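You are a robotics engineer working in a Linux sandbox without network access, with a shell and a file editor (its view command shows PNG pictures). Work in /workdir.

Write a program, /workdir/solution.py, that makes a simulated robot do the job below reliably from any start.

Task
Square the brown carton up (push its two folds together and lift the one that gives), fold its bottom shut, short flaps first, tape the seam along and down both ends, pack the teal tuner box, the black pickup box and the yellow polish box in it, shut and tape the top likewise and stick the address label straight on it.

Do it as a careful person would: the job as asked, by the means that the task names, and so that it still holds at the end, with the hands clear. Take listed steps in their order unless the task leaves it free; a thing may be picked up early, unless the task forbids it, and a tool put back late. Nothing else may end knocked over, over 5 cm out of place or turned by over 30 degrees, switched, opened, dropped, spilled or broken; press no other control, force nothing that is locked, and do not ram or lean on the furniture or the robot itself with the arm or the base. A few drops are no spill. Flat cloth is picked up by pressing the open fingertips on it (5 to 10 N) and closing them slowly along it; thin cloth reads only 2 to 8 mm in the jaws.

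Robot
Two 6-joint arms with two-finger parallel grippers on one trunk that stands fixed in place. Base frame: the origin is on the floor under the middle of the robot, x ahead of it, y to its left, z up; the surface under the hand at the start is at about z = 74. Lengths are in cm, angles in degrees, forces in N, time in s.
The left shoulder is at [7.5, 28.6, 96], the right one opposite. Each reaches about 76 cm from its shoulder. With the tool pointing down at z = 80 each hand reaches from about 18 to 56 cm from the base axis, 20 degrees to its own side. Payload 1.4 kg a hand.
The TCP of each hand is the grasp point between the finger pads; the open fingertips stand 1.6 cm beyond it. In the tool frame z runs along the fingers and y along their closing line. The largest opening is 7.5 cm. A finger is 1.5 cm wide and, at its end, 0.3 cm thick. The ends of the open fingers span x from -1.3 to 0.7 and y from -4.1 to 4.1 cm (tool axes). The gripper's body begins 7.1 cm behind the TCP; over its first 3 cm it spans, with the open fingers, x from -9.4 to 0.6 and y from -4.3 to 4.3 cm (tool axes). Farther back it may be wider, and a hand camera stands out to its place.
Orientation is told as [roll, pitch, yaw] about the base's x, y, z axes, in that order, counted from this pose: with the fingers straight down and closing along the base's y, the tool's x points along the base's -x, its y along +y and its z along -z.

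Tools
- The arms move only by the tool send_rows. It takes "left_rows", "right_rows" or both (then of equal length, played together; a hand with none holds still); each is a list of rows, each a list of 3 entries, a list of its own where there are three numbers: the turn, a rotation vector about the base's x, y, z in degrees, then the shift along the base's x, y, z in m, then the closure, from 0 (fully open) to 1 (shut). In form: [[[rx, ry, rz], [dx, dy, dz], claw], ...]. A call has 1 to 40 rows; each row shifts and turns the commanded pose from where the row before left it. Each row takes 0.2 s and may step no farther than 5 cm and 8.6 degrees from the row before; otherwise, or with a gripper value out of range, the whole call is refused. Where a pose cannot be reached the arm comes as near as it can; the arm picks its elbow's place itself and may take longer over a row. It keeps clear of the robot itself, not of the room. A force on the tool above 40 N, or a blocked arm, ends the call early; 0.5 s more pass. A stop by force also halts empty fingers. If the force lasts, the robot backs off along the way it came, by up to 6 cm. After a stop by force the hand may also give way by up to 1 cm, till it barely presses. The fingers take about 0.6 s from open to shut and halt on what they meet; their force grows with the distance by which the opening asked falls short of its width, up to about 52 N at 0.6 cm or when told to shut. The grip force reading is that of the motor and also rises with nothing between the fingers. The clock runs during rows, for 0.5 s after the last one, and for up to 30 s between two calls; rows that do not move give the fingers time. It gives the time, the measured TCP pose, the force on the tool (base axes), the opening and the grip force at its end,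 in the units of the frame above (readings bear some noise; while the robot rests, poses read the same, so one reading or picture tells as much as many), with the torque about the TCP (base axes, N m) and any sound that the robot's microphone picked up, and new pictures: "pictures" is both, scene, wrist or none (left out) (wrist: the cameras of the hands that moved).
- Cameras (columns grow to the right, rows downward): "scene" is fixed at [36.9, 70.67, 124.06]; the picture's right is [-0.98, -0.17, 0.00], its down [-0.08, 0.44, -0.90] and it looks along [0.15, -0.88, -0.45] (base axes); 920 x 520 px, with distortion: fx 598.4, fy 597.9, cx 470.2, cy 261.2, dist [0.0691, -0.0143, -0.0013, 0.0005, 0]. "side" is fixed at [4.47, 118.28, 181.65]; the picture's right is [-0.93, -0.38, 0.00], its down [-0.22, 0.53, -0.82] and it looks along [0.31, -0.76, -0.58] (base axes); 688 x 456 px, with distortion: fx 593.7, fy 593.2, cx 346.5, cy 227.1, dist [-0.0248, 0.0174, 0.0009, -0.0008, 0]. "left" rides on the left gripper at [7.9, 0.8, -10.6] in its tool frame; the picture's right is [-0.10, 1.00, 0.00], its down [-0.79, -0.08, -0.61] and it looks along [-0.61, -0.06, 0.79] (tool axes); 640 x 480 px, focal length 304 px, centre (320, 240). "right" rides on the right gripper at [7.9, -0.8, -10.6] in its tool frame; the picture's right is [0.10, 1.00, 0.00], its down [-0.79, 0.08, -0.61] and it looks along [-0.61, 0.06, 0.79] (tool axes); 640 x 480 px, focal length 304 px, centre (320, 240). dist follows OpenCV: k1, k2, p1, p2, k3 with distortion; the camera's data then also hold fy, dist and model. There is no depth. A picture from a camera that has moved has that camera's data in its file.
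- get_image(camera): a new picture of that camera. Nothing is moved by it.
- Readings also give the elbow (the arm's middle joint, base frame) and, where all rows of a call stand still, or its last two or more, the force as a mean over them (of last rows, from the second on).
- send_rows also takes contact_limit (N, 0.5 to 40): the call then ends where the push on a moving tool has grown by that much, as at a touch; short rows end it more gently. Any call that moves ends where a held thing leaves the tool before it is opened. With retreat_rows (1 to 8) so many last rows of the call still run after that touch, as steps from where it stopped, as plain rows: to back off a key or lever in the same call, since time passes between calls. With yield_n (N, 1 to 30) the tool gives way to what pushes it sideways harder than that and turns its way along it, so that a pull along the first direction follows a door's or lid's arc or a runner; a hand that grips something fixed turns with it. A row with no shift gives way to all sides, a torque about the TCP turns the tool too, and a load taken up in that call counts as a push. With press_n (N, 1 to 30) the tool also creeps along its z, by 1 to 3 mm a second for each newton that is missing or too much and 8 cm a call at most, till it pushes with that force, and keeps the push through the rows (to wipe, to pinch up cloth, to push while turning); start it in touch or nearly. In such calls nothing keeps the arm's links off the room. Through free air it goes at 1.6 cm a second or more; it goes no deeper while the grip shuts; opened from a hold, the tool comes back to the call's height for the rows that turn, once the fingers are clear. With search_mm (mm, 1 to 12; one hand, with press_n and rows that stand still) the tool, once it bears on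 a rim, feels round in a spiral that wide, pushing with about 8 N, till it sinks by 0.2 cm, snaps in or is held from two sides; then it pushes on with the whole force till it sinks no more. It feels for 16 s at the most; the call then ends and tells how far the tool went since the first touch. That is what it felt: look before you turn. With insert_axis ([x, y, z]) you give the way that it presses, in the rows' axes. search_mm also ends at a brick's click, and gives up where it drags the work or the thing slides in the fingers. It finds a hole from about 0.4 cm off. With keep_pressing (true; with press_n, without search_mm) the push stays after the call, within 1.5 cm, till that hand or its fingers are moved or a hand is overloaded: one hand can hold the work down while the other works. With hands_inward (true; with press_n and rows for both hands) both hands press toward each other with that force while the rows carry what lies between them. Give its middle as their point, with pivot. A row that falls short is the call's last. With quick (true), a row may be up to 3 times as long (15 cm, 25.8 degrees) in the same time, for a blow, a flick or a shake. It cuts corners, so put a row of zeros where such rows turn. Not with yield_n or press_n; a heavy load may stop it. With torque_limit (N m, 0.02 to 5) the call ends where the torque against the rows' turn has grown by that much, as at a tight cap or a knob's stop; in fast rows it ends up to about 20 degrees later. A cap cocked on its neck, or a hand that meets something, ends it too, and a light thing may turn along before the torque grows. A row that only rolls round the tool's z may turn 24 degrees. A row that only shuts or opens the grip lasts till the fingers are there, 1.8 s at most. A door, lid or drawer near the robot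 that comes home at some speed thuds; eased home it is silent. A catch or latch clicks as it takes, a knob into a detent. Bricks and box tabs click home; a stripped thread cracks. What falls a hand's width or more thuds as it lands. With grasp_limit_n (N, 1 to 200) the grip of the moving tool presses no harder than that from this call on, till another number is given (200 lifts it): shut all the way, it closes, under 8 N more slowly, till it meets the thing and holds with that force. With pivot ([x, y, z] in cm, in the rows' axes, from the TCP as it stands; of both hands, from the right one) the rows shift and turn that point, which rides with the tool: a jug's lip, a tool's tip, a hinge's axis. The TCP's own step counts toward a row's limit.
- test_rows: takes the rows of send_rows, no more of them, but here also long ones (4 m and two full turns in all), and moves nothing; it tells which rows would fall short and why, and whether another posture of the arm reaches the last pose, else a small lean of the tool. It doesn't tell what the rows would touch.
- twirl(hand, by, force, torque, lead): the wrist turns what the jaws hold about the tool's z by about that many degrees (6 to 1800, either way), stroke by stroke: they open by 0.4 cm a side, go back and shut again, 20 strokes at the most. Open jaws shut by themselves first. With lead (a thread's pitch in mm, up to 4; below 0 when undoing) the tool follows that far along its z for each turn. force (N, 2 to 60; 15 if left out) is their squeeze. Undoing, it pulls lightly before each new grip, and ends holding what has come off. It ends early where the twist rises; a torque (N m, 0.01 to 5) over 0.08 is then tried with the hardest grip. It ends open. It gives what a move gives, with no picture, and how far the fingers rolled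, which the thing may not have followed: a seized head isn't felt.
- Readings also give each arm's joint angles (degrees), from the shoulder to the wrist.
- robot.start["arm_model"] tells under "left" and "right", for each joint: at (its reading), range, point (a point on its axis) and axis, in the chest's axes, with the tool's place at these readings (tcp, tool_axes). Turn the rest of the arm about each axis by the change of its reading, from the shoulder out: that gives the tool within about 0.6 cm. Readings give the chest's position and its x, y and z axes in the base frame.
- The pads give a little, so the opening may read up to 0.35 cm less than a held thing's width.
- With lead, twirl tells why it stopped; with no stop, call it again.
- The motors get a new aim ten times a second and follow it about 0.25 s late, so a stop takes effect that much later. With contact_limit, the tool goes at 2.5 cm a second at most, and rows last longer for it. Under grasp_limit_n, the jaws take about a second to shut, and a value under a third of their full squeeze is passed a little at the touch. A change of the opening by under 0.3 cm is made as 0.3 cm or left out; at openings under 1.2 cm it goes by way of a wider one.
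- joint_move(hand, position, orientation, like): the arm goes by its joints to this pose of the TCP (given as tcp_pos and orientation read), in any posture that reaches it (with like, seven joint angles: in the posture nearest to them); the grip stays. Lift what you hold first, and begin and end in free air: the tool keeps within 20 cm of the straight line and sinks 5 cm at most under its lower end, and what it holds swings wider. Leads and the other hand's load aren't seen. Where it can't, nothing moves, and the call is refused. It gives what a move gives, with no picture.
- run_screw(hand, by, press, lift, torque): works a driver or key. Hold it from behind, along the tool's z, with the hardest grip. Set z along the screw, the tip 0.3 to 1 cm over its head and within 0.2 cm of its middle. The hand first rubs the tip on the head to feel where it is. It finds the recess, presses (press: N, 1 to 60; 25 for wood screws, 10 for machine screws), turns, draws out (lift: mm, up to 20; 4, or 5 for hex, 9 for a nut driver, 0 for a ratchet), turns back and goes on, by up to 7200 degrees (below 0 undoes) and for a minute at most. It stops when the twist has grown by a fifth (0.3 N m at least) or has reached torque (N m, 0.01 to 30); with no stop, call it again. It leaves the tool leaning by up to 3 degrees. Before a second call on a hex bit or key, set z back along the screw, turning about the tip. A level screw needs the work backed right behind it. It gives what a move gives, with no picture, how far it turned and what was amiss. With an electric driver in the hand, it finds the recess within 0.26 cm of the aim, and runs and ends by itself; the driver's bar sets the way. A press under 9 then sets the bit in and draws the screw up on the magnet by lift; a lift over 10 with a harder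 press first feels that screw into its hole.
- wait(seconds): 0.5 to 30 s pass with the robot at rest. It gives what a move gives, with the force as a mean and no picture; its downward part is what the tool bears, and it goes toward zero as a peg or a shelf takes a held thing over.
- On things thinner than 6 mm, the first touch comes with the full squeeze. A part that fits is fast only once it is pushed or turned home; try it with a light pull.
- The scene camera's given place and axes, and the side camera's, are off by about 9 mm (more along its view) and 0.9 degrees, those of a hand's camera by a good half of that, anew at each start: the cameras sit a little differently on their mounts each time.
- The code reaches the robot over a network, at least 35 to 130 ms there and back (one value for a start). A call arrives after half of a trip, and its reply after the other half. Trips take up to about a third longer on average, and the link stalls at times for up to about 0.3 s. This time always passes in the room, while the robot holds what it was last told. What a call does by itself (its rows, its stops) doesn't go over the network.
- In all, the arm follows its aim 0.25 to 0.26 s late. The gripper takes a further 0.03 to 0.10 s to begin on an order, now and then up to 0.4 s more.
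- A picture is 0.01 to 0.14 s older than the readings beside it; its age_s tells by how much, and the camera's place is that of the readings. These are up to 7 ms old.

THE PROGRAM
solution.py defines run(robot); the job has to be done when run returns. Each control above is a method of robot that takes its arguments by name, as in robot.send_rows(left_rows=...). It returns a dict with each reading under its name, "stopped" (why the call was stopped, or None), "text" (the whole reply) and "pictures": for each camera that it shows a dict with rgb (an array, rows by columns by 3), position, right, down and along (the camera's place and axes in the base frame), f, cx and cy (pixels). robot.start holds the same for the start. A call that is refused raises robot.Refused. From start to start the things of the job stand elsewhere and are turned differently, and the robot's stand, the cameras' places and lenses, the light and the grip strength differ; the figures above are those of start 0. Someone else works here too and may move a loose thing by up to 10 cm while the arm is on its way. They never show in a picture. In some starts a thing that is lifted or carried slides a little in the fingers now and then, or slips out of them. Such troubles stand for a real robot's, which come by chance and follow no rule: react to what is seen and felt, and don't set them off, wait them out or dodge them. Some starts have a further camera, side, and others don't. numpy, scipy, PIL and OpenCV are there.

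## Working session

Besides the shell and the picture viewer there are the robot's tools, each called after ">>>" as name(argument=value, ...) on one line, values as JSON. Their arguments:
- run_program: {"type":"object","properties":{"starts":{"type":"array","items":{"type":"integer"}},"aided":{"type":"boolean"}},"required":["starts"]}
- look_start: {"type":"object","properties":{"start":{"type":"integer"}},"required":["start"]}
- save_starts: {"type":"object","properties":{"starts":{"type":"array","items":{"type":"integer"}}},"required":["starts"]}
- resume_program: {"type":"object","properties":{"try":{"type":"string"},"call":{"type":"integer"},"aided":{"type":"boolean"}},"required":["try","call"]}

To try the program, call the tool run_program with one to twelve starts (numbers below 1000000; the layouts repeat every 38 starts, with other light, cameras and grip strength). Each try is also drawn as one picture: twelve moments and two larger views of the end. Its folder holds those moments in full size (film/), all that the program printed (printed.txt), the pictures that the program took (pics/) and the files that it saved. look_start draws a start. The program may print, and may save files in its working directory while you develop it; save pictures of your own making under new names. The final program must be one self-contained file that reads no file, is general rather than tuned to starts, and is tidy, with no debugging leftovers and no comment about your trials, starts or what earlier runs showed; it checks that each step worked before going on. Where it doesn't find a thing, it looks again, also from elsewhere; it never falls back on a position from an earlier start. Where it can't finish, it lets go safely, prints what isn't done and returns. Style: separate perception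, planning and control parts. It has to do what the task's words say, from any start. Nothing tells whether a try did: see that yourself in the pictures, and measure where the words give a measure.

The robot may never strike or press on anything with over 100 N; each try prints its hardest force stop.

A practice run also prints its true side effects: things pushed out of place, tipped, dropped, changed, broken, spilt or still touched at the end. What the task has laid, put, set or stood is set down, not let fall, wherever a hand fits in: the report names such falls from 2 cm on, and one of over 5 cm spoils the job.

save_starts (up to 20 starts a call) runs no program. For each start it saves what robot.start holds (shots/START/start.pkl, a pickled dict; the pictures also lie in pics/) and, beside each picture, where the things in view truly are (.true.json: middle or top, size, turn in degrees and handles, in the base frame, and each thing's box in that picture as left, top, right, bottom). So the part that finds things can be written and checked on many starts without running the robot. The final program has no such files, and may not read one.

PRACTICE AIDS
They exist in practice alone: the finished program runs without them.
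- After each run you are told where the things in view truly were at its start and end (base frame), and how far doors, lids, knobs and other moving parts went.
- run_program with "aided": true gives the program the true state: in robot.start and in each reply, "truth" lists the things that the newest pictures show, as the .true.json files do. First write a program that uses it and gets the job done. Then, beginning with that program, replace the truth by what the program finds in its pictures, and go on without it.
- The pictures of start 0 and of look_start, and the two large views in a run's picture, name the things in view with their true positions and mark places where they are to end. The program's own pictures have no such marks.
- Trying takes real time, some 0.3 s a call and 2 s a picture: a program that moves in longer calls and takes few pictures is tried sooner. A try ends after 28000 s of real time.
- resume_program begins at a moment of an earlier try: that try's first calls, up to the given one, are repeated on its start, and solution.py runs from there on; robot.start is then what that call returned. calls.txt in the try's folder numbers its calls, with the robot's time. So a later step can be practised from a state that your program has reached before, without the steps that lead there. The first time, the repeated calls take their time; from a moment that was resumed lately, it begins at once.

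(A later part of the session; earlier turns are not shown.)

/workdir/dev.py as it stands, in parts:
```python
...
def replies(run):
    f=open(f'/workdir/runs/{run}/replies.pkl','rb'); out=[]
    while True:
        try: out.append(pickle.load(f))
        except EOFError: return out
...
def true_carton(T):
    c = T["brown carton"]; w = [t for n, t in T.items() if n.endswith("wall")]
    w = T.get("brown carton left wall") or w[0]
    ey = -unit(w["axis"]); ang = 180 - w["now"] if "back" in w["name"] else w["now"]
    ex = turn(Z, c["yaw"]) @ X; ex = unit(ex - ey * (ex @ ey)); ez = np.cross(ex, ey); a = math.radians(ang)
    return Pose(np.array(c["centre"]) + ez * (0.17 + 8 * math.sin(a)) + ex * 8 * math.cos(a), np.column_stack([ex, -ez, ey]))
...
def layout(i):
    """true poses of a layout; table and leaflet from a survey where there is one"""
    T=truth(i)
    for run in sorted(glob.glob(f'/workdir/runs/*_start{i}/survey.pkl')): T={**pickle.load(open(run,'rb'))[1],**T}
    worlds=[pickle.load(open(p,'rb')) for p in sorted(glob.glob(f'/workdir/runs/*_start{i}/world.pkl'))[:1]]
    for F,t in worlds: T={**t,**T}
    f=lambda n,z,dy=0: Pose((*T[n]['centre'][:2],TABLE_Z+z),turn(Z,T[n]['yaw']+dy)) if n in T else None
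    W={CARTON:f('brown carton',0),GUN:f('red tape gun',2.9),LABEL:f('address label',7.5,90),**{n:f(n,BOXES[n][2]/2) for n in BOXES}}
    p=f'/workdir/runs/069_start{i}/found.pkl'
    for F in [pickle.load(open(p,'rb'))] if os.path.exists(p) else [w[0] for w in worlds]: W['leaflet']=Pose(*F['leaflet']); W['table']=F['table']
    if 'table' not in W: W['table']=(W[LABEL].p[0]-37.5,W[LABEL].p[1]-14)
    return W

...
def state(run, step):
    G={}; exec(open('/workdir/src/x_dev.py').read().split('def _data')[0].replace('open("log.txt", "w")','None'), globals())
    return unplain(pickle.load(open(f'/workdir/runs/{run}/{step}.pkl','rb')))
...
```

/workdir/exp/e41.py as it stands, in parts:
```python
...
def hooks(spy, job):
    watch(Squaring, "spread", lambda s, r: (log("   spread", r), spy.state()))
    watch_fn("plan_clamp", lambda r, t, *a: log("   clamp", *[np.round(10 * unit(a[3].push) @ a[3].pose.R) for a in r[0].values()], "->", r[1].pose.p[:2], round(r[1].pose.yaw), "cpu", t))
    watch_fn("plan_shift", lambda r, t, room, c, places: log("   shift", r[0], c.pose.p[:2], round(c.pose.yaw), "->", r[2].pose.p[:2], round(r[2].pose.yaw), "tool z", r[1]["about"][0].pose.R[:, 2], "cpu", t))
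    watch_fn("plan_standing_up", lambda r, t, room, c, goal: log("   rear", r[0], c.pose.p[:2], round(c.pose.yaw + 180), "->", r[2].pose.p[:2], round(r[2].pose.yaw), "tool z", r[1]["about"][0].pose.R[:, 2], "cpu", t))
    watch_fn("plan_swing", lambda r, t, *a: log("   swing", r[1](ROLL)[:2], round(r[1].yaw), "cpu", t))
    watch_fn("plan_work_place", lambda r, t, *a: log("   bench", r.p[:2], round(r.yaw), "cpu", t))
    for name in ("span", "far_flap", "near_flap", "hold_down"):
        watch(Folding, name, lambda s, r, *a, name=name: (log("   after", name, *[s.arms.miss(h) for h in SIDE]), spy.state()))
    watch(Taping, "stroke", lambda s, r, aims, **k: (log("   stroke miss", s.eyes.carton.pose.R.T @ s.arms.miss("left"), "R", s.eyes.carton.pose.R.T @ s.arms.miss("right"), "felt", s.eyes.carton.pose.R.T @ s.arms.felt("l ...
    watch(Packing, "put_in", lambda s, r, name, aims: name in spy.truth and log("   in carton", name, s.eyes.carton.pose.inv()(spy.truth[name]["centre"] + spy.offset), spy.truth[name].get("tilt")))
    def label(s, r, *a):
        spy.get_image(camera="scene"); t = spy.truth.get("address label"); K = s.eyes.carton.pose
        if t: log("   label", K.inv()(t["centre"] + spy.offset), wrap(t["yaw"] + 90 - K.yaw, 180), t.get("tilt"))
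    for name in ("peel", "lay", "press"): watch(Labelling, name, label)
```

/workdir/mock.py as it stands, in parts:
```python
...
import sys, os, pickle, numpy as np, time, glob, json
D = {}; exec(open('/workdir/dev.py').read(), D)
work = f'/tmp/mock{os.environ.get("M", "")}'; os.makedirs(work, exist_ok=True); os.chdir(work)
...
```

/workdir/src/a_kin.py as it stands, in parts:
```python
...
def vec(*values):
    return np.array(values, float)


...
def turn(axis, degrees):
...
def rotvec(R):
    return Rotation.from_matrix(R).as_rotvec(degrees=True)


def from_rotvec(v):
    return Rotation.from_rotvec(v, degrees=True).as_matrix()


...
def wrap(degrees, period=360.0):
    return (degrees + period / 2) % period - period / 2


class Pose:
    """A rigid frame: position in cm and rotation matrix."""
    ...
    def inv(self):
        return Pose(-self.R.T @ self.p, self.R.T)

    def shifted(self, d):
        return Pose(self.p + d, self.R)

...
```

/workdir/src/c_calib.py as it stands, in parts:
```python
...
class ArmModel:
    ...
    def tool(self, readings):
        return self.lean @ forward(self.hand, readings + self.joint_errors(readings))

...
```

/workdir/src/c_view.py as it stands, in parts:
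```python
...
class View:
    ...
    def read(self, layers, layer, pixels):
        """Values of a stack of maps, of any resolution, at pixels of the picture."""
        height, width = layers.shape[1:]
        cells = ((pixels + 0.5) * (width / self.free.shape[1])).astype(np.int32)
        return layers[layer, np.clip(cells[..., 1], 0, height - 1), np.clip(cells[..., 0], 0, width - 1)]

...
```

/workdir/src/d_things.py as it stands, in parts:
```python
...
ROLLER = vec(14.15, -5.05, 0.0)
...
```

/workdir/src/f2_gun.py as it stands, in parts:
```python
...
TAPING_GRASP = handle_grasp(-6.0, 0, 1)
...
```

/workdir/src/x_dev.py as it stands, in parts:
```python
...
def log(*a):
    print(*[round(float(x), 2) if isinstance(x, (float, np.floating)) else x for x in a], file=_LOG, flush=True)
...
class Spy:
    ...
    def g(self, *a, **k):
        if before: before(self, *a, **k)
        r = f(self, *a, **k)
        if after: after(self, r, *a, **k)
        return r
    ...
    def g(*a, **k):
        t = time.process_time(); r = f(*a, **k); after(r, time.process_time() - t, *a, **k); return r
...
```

```bash
cd /workdir; cat > /tmp/g.py <<'E'
exec(open('/workdir/dev.py').read())
import re
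def show(run,step):
    S=state(run,step); M=S['arms']['models']; off=S['offset']; L=open(f'runs/{run}/log.txt').read().split('== '+step+' from')[1].split('\n== ')[0].split('\n')
    R={n:(r,T) for n,r,T in replies(run)}; k=0
    print(run,step,'errors L',np.round(M['left'].errors,1))
    for a,b in zip(L,L[1:]):
        if 'in hand' in a: print(a); k=0
        if 'stroke miss' in b and a.startswith('#'):
            k+=1
            if k not in (1,4,6,7,9): continue
            n=int(a[1:].split()[0]); r,T=R[n]; g={t['name']:t for t in r.get('truth',[])}.get('red tape gun')
            if not g: continue
            q=np.delete(np.array(r['left_joint angles'],float),2); P=M['left'].tool(q); G=P@TAPING_GRASP.inv(); K=true_carton(T); Kr=turn(Z,K.yaw%180)
            print('  ',n,k,'true-est gun centre in K',Kr.T@(g['centre']+off-G.p),'yaw',g['yaw'],round(G.yaw),'tilt',g.get('tilt'),round(math.degrees(math.acos(G.R[2,2]))),b[15:36], r.get('heard'))
    return g
for run,step in (('090_start56','tape'),('090_start75','tape'),('090_start43','tape'),('090_start66','tape'),('089_start37','tape2')): g=show(run,step)
print(g)
E
python3 /tmp/g.py; cat src/c_calib.py | sed -n 1,75p
```

```text
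090_start56 tape errors L [-0.   0.3 -0.1 -1.  -1.   1.1 -0.5 -0.1  0.4  0.6  0.1 -0.   0.2  0.   0.  -0.2 -0.1]
   in hand: roller off [ 0.3 -0.4 -0. ] turn -1.31
   152 1 true-est gun centre in K [-0.9 -0.3 -0.3] yaw -64.0 -62 tilt 101 97 [1.5 0.1 0.1] R [-0.8 rip
   in hand: roller off [0. 0. 0.] turn 0.0
   192 1 true-est gun centre in K [-0.9 -4.7  1.5] yaw -51.0 -45 tilt 115 97 [1.6 0.1 0.2] R [-0.6 None
090_start75 tape errors L [ 0.1  0.1  0.2  2.1 -0.9  2.7 -0.7 -0.1  0.4  0.3 -0.1  0.   0.2 -0.2  0.1  0.6 -0.1]
   in hand: roller off [0. 0. 0.] turn 0.0
   158 1 true-est gun centre in K [-1.  -1.2 -0.3] yaw -59.0 -61 tilt 107 97 [ 1.   0.1 -0.1] R [- None
   162 4 true-est gun centre in K [-0.4 -1.2 -0.1] yaw -62.0 -74 tilt 107 97 [-0.3 -0.2  0.1] R [- None
   166 6 true-est gun centre in K [-0.7 -0.9 -0.2] yaw -131.0 -145 tilt 98 91 [0.1 0.  0. ] R [-0.3 None
   167 7 true-est gun centre in K [-0.6 -0.8 -0.4] yaw -131.0 -144 tilt 97 91 [ 0.9 -0.2  0. ] R [- None
   171 9 true-est gun centre in K [ 0.1 -0.7 -0.5] yaw -130.0 -144 tilt 96 90 [-0.2 -0.3  0.3] R [- None
   in hand: roller off [0. 0. 0.] turn 0.0
   226 1 true-est gun centre in K [-0.9 -0.  -0.3] yaw -66.0 -60 tilt 97 97 [1.1 0.1 0.1] R [-1.4 rip
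   230 4 true-est gun centre in K [-0.4 -0.1  0. ] yaw -68.0 -71 tilt 98 97 [-0.3 -0.5  0.2] R [- rip
   234 6 true-est gun centre in K [-0.5  0.2 -0. ] yaw -143.0 -143 tilt 91 91 [ 0.1 -0.2 -0. ] R [- rip, rip, rip, rip
   235 7 true-est gun centre in K [-0.5  0.3 -0.4] yaw -142.0 -142 tilt 91 91 [ 0.8 -0.4 -0.2] R [- None
   239 9 true-est gun centre in K [ 0.2  0.5 -0.4] yaw -142.0 -144 tilt 90 90 [-0.3 -0.2  0.3] R [- rip
090_start43 tape errors L [ 0.   0.6 -0.1 -0.   0.7 -1.4 -0.7  0.1 -0.1  0.   0.1 -0.  -0.1 -0.3 -0.1  0.3  0. ]
   in hand: roller off [ 0.2  0.3 -0. ] turn 1.6
   151 1 true-est gun centre in K [-0.5  0.2 -0.2] yaw -56.0 -51 tilt 98 97 [0.7 0.1 0.1] R [-1.1 rip
   156 4 true-est gun centre in K [-0.1  0.1 -0. ] yaw -57.0 -56 tilt 97 97 [-0. -0.  0.] R [-1.  rip
   160 6 true-est gun centre in K [-0.2 -0.2  0.1] yaw -143.0 -143 tilt 91 91 [ 0.6 -0.4 -0.2] R [- rip, rip, rip
   161 7 true-est gun centre in K [-0.1 -0.1 -0.1] yaw -143.0 -143 tilt 91 91 [ 0.6 -0.3 -0.1] R [- None
   165 9 true-est gun centre in K [ 0.5  0.  -0.1] yaw -143.0 -144 tilt 91 90 [-0.5 -0.   0.5] R [- rip
090_start66 tape errors L [-0.1  0.3 -0.5  4.4 -1.5 -1.  -0.4  0.1  0.3  0.1 -0.4 -0.   0.4  0.2  0.   0.2 -0.1]
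   in hand: roller off [0. 0. 0.] turn 0.0
   155 1 true-est gun centre in K [-0.6  0.  -0.1] yaw -69.0 -61 tilt 97 98 [1.1 0.1 0.1] R [-0.4 rip
   159 4 true-est gun centre in K [ 0.2 -0.1  0.2] yaw -72.0 -74 tilt 97 97 [-0.5 -0.3 -0. ] R [- rip
   163 6 true-est gun centre in K [-0.1 -0.1  0.2] yaw -144.0 -144 tilt 91 91 [ 0.2 -0.4 -0.2] R [- rip, rip, rip, rip
   164 7 true-est gun centre in K [-0.2 -0.1  0. ] yaw -143.0 -143 tilt 91 91 [ 0.7 -0.7 -0.1] R [- None
   169 9 true-est gun centre in K [ 0.5  0.1 -0.1] yaw -143.0 -144 tilt 90 90 [-0.2 -0.1  0.3] R [- rip
089_start37 tape2 errors L [ 0.1  0.3  0.   2.1 -1.   2.4  0.  -0.1  0.4 -0.  -0.   0.   0.2 -0.1  0.1  0.6 -0.1]
   in hand: roller off [0. 0. 0.] turn 0.0
   331 1 true-est gun centre in K [-1.  -0.6 -0.3] yaw -60.0 -58 tilt 102 97 [ 0.9  0.1 -0. ] R [- None
   334 4 true-est gun centre in K [-0.4 -0.7 -0.2] yaw -62.0 -70 tilt 103 97 [-0.2 -0.5  0.3] R [- None
   338 6 true-est gun centre in K [-0.8 -0.4 -0.2] yaw -135.0 -142 tilt 94 90 [-0.4 -0.1  0. ] R [- None
   339 7 true-est gun centre in K [-0.6 -0.4 -0.4] yaw -134.0 -141 tilt 94 91 [ 0.6 -0.6 -0.1] R [- None
   343 9 true-est gun centre in K [-0.1 -0.2 -0.3] yaw -134.0 -142 tilt 93 90 [-0.1 -0.1  0.3] R [- None
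   in hand: roller off [0.1 0.  0. ] turn -0.0
   393 1 true-est gun centre in K [-1.  -0.  -0.1] yaw -72.0 -61 tilt 97 97 [ 0.9  0.1 -0.1] R [- rip
   397 4 true-est gun centre in K [-0.4 -0.2 -0. ] yaw -69.0 -70 tilt 97 97 [-0.1 -0.3  0.1] R [- rip
   401 6 true-est gun centre in K [-0.5  0.1  0.1] yaw -141.0 -142 tilt 90 90 [-0.  -0.1 -0.3] R [- rip, rip, rip
   402 7 true-est gun centre in K [-0.4  0.1 -0.1] yaw -140.0 -140 tilt 91 91 [ 0.6 -0.5 -0.1] R [- None
   406 9 true-est gun centre in K [ 0.2  0.4 -0.2] yaw -141.0 -142 tilt 90 90 [-0.6 -0.1  0.5] R [- rip
{'name': 'red tape gun', 'centre': [59.0, 13.8, 92.1], 'size': [30.7, 12.5, 5.8], 'yaw': -141.0, 'tilt': 90, 'foot_top_z': [78.0, 106.3], 'handles': [[65.7, 19.1, 96.3]]}


# ---------------------------------------------------------------- perception: the arms' own errors

CAMERA_MOUNT = {"left": Pose((7.95, 0.78, -10.65), from_rotvec((-28.45, -31.34, 91.8))),
                "right": Pose((7.95, -0.78, -10.65), from_rotvec((-30.6, -27.7, 81.12)))}
BASE_LEAN = -0.9
GEAR_PLAY = vec(0.0, 0.11, 0.11, 0.11, 0.13, 0.0)
GEAR_GIVE = vec(0.0, 0.03, 0.03, 0.28, 0.22, 0.0)


def joint_axes(hand, q):
    """A point on each joint's axis, the axes and the tool pose."""
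    s = SIDE[hand]
    shoulder, elbow, wrist, centre, tool = arm_points(hand, q)
    heading = turn(Z, -s * q[0])
    swing = heading @ turn(Y, q[1] + q[2] + q[3])[:, 0]
    points = np.array([arm_base(hand), shoulder, elbow, wrist, centre, centre])
    return points, np.array([-s * Z, heading[:, 1], heading[:, 1], heading[:, 1], -s * swing, -s * tool.R[:, 2]]), tool


def joint_torques(hand, q, force, at):
    """Torques in N m that a force on the tool puts on the joints."""
    points, axes, _ = joint_axes(hand, q)
    return (np.cross(at - points, force) * axes).sum(axis=1) / 100


def weight_torques(hand, q):
    points, axes, tool = joint_axes(hand, q)
    masses = ((2, 1.4, (points[1] + points[2]) / 2), (3, 1.0, (points[2] + points[3]) / 2), (3, 0.45, points[3]),
              (4, 0.4, points[4]), (6, 0.7, tool(-3.5, 0, -9)))
    torques = np.zeros(6)
    for joints, mass, at in masses:
        lever = at - points[:joints]
        torques[:joints] += 0.0981 * mass * (lever[:, 0] * axes[:joints, 1] - lever[:, 1] * axes[:joints, 0])
    return torques


def gear_errors(torques):
    return GEAR_PLAY * np.tanh(torques / 0.05) + GEAR_GIVE * torques


class ArmModel:
    """Links an arm's readings to where its tool and camera truly are."""

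    SPREAD = vec(0.5, 0.5, 0.5, 2.5, 1.8, 3.0, 0.35, 0.35, 0.5, 0.4, 0.4, 0.4, 0.3, 0.4, 0.4, 0.4, 0.4)
    USUAL_POSTURE = vec(25, 20, 100, 60, 90, 25)

    def __init__(self, hand, errors=None):
        """The errors are those of the six joints, the camera's place and turn, the base's lean and the tool's place."""
        self.hand = hand
        self.errors = np.zeros(len(self.SPREAD)) if errors is None else np.array(errors, float)
        nominal, usual = CAMERA_MOUNT[hand], self.USUAL_POSTURE
        self.mount = Pose(nominal.p + self.errors[6:9], from_rotvec(self.errors[9:12]) @ nominal.R)
        self.lean = Pose(R=turn(Y, self.errors[13] + BASE_LEAN) @ turn(X, self.errors[12]))
        self.lean = self.lean.shifted(forward(hand, usual).p - self.tool(usual).p + self.errors[14:])

    def joint_errors(self, q):
        return self.errors[:6] + gear_errors(weight_torques(self.hand, q))

    def tool(self, readings):
        return self.lean @ forward(self.hand, readings + self.joint_errors(readings))

    def camera(self, readings):
        return self.tool(readings) @ self.mount

    def readings(self, pose):
        q = inverse(self.hand, self.lean.inv() @ pose)
        return q - self.joint_errors(q)


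def match_features(views):
    """Corresponding points of all pairs of views: the views' numbers and the rays in the cameras' frames."""
    sift = cv2.SIFT_create(1500, contrastThreshold=0.012)
    rays, codes = [], []
```

```bash
cd /workdir; cat >> dev.py <<'E'

def true_gun(g, guess, off):
    from scipy.optimize import least_squares
    c=np.array(g['centre'])+off; h=np.array(g['handles'][0])+off
    def res(w):
        R=from_rotvec(w)@guess.R
        return np.r_[(c+R@vec(-8.7,-1.7,0)-h)/0.05, (math.degrees(math.acos(R[2,2]))-g['tilt'])/0.5, wrap(Pose(R=R).yaw-g['yaw'])*math.hypot(R[0,0],R[1,0])/0.5, w/50]
    s=least_squares(res,np.zeros(3)); return Pose(c,from_rotvec(s.x)@guess.R), s.cost
E
cat > /tmp/g.py <<'E'
exec(open('/workdir/dev.py').read())
np.set_printoptions(precision=1)
def show(run,step,ns):
    S=state(run,step); M=S['arms']['models']; off=S['offset']; print(run)
    for n,r,T in replies(run):
        g={t['name']:t for t in r.get('truth',[])}.get('red tape gun')
        if n not in ns or not g: continue
        q=np.delete(np.array(r['left_joint angles'],float),2); P=M['left'].tool(q); G=P@TAPING_GRASP.inv(); K=true_carton(T).shifted(off); K=Pose(K.p,turn(Z,K.yaw%180))
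        Gt,c=true_gun(g,G,off); D=G.inv()@Gt
        print(n,'roller est',K.inv()(G(ROLLER)),'true',K.inv()(Gt(ROLLER)),'rot in gun',rotvec(D.R),'grasp pt shift',D(TAPING_GRASP.p)-TAPING_GRASP.p,'c%.0f'%c, 'gripF',r['left_gripper_force'])
show('090_start56','tape',(144,145,146,151,152,153,154,155,156,184,185,186))
show('090_start43','tape',(143,144,145,150,151,154,155,156,160,161))
show('090_start75','tape',(149,150,151,152,153,157,158,162))
E
python3 /tmp/g.py
```

```text
090_start56
144 roller est [ 23.6  24.6 -10.3] true [ 23.2  24.6 -10.2] rot in gun [-0.1  0.  -0.6] grasp pt shift [-0.3  0.4  0.1] c76 gripF 53.8
145 roller est [23.6 24.7 -3.4] true [23.3 24.8 -3.6] rot in gun [ 0.6  0.6 -0.2] grasp pt shift [-0.3  0.3 -0. ] c102 gripF 54.3
146 roller est [-15.1   0.9  -0.2] true [-15.4  -0.1  -0.5] rot in gun [-1.3  3.3 -0.7] grasp pt shift [0.4 0.5 0.1] c104 gripF 54.3
151 roller est [-13.5  -0.2   1.2] true [-13.9  -1.4   1.1] rot in gun [ 0.4  3.6 -0.4] grasp pt shift [0.3 0.4 0.1] c95 gripF 53.5
152 roller est [-11.4  -0.    1.3] true [-12.4  -1.    1. ] rot in gun [-1.9  3.5  0.7] grasp pt shift [0.4 0.8 0.2] c90 gripF 54.1
153 roller est [-11.3  -0.3   5.2] true [-12.4  -1.8   5. ] rot in gun [2.5 3.9 0.7] grasp pt shift [0.3 0.9 0.1] c90 gripF 54.0
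154 roller est [-10.1  -0.6   8.5] true [-10.7  -1.6   8.2] rot in gun [-1.5  3.2  0.1] grasp pt shift [0.4 0.6 0.2] c78 gripF 54.2
155 roller est [-10.2  -0.2   8.5] true [-10.8  -1.6   8.2] rot in gun [2.  3.6 0.2] grasp pt shift [0.4 0.5 0.1] c98 gripF 54.4
156 roller est [-11.7   2.1   4. ] true [-12.4   1.    3.7] rot in gun [-0.3  3.6  0.2] grasp pt shift [0.3 0.6 0.1] c96 gripF 54.0
184 roller est [ 23.4  24.6 -10.3] true [ 23.2  24.8 -10.2] rot in gun [ 0.1  0.  -0.4] grasp pt shift [-0.1  0.4  0.1] c114 gripF 53.8
185 roller est [23.6 24.6 -3. ] true [ 22.4  24.6 -10.2] rot in gun [-0.7 11.5  0.1] grasp pt shift [-0.9  0.3 -3.2] c88 gripF 53.7
186 roller est [-15.1   0.9  -0.7] true [-15.4  -8.    1.4] rot in gun [-0.2 17.2 -0.2] grasp pt shift [-0.7  0.5 -3.1] c86 gripF 54.0
090_start43
143 roller est [ 24.7  22.9 -10.2] true [ 24.9  22.6 -10.2] rot in gun [-0.   0.1 -0.9] grasp pt shift [ 0.2 -0.   0. ] c64 gripF 55.1
144 roller est [24.6 22.8 -3.3] true [24.7 22.5 -3.5] rot in gun [ 0.6  0.4 -1.2] grasp pt shift [ 0.1  0.  -0.1] c78 gripF 54.9
145 roller est [-15.7   0.7  -0.1] true [-15.6   0.9  -0.4] rot in gun [ 0.3 -0.2 -0.8] grasp pt shift [0.2 0.1 0.2] c90 gripF 54.9
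150 roller est [-13.2  -0.2   1.1] true [-13.    0.2   0.9] rot in gun [-2.1 -0.1 -0.8] grasp pt shift [0.2 0.  0.2] c67 gripF 55.1
151 roller est [-11.9  -0.3   1.2] true [-12.5  -0.5   1. ] rot in gun [2.7 0.6 0.4] grasp pt shift [0.2 0.5 0.2] c72 gripF 54.7
154 roller est [-9.8 -0.5  8. ] true [-9.9 -0.3  7.7] rot in gun [-0.  -0.2 -0.2] grasp pt shift [0.2 0.1 0.2] c69 gripF 55.6
155 roller est [-9.8 -0.5  8.3] true [-9.9 -0.9  8.1] rot in gun [ 5.3  0.4 -0.2] grasp pt shift [0.3 0.2 0.1] c69 gripF 55.1
156 roller est [-9.8 -0.2  6.6] true [-9.7 -0.1  6.7] rot in gun [-1.8  0.4 -0.5] grasp pt shift [-0.   0.1  0.2] c92 gripF 55.1
160 roller est [10.5 -1.   6.3] true [10.5 -1.3  6.4] rot in gun [-0.4  0.3 -0.6] grasp pt shift [ 0.   0.3 -0.1] c72 gripF 54.9
161 roller est [14.  -1.   4.1] true [14.1 -1.1  3.9] rot in gun [ 0.3 -0.2 -0.8] grasp pt shift [ 0.1  0.1 -0.2] c73 gripF 55.0
090_start75
149 roller est [ 26.7  24.4 -10.3] true [ 26.5  24.6 -10.2] rot in gun [-0.1 -0.1  0.1] grasp pt shift [-0.1  0.3  0.1] c88 gripF 0.0
150 roller est [ 26.8  24.4 -10.3] true [ 26.5  24.6 -10.2] rot in gun [-0.1 -0.1  0.1] grasp pt shift [-0.2  0.2  0.1] c88 gripF 0.1
151 roller est [ 26.8  24.4 -10.3] true [ 26.5  24.5 -10.2] rot in gun [ 0.  -0.  -0.6] grasp pt shift [-0.2  0.4  0. ] c76 gripF 49.5
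152 roller est [26.7 24.6 -3.3] true [26.4 24.5 -3.3] rot in gun [ 0.6 -0.1 -0.6] grasp pt shift [-0.2  0.3 -0. ] c76 gripF 49.6
153 roller est [-14.9   1.1  -0.4] true [-15.1  -2.4  -0.3] rot in gun [-1.1  9.5 -1. ] grasp pt shift [ 0.5  0.5 -0.2] c96 gripF 49.6
157 roller est [-13.1  -0.1   0.9] true [-13.3  -3.5   1. ] rot in gun [-1.2  9.4 -0.8] grasp pt shift [ 0.5  0.4 -0.2] c89 gripF 49.5
158 roller est [-11.3   0.    0.8] true [-12.4  -3.5   0.9] rot in gun [0.6 9.5 0.5] grasp pt shift [ 0.5  0.9 -0.2] c88 gripF 49.8
162 roller est [-9.9 -0.1  6.5] true [-10.1  -3.7   6.9] rot in gun [ 0.4 10.  -0.8] grasp pt shift [ 0.3  0.4 -0.2] c89 gripF 49.9
```

```bash
cd /workdir; wc -l src/*.py; cat b.sh build.sh
```

```text
   159 src/a_kin.py
    94 src/b_body.py
   183 src/c_calib.py
   101 src/c_view.py
   107 src/d_things.py
   100 src/e_fit.py
   182 src/e_things.py
   113 src/f2_asquare.py
   151 src/f2_boxes.py
   142 src/f2_clamp.py
   135 src/f2_flaps.py
   126 src/f2_gun.py
   198 src/f_plan.py
   205 src/g_ctl.py
   176 src/g_eyes.py
   167 src/h1_carton.py
    96 src/h2_folding.py
   119 src/h3_taping.py
   148 src/h4_packing.py
   125 src/h9_job.py
   112 src/x_dev.py
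  2939 total
#!/bin/bash
cd /workdir; ./build.sh src/a_kin.py src/b_body.py src/c_calib.py src/c_view.py src/d_things.py src/e_fit.py src/e_things.py src/f_plan.py src/f2_*.py src/g_ctl.py src/g_eyes.py src/h[0-9]_*.py src/x_dev.py "$@"
#!/bin/bash
# build.sh files... -> solution.py
cd /workdir; cat "$@" > solution.py; python3 -m py_compile solution.py
```

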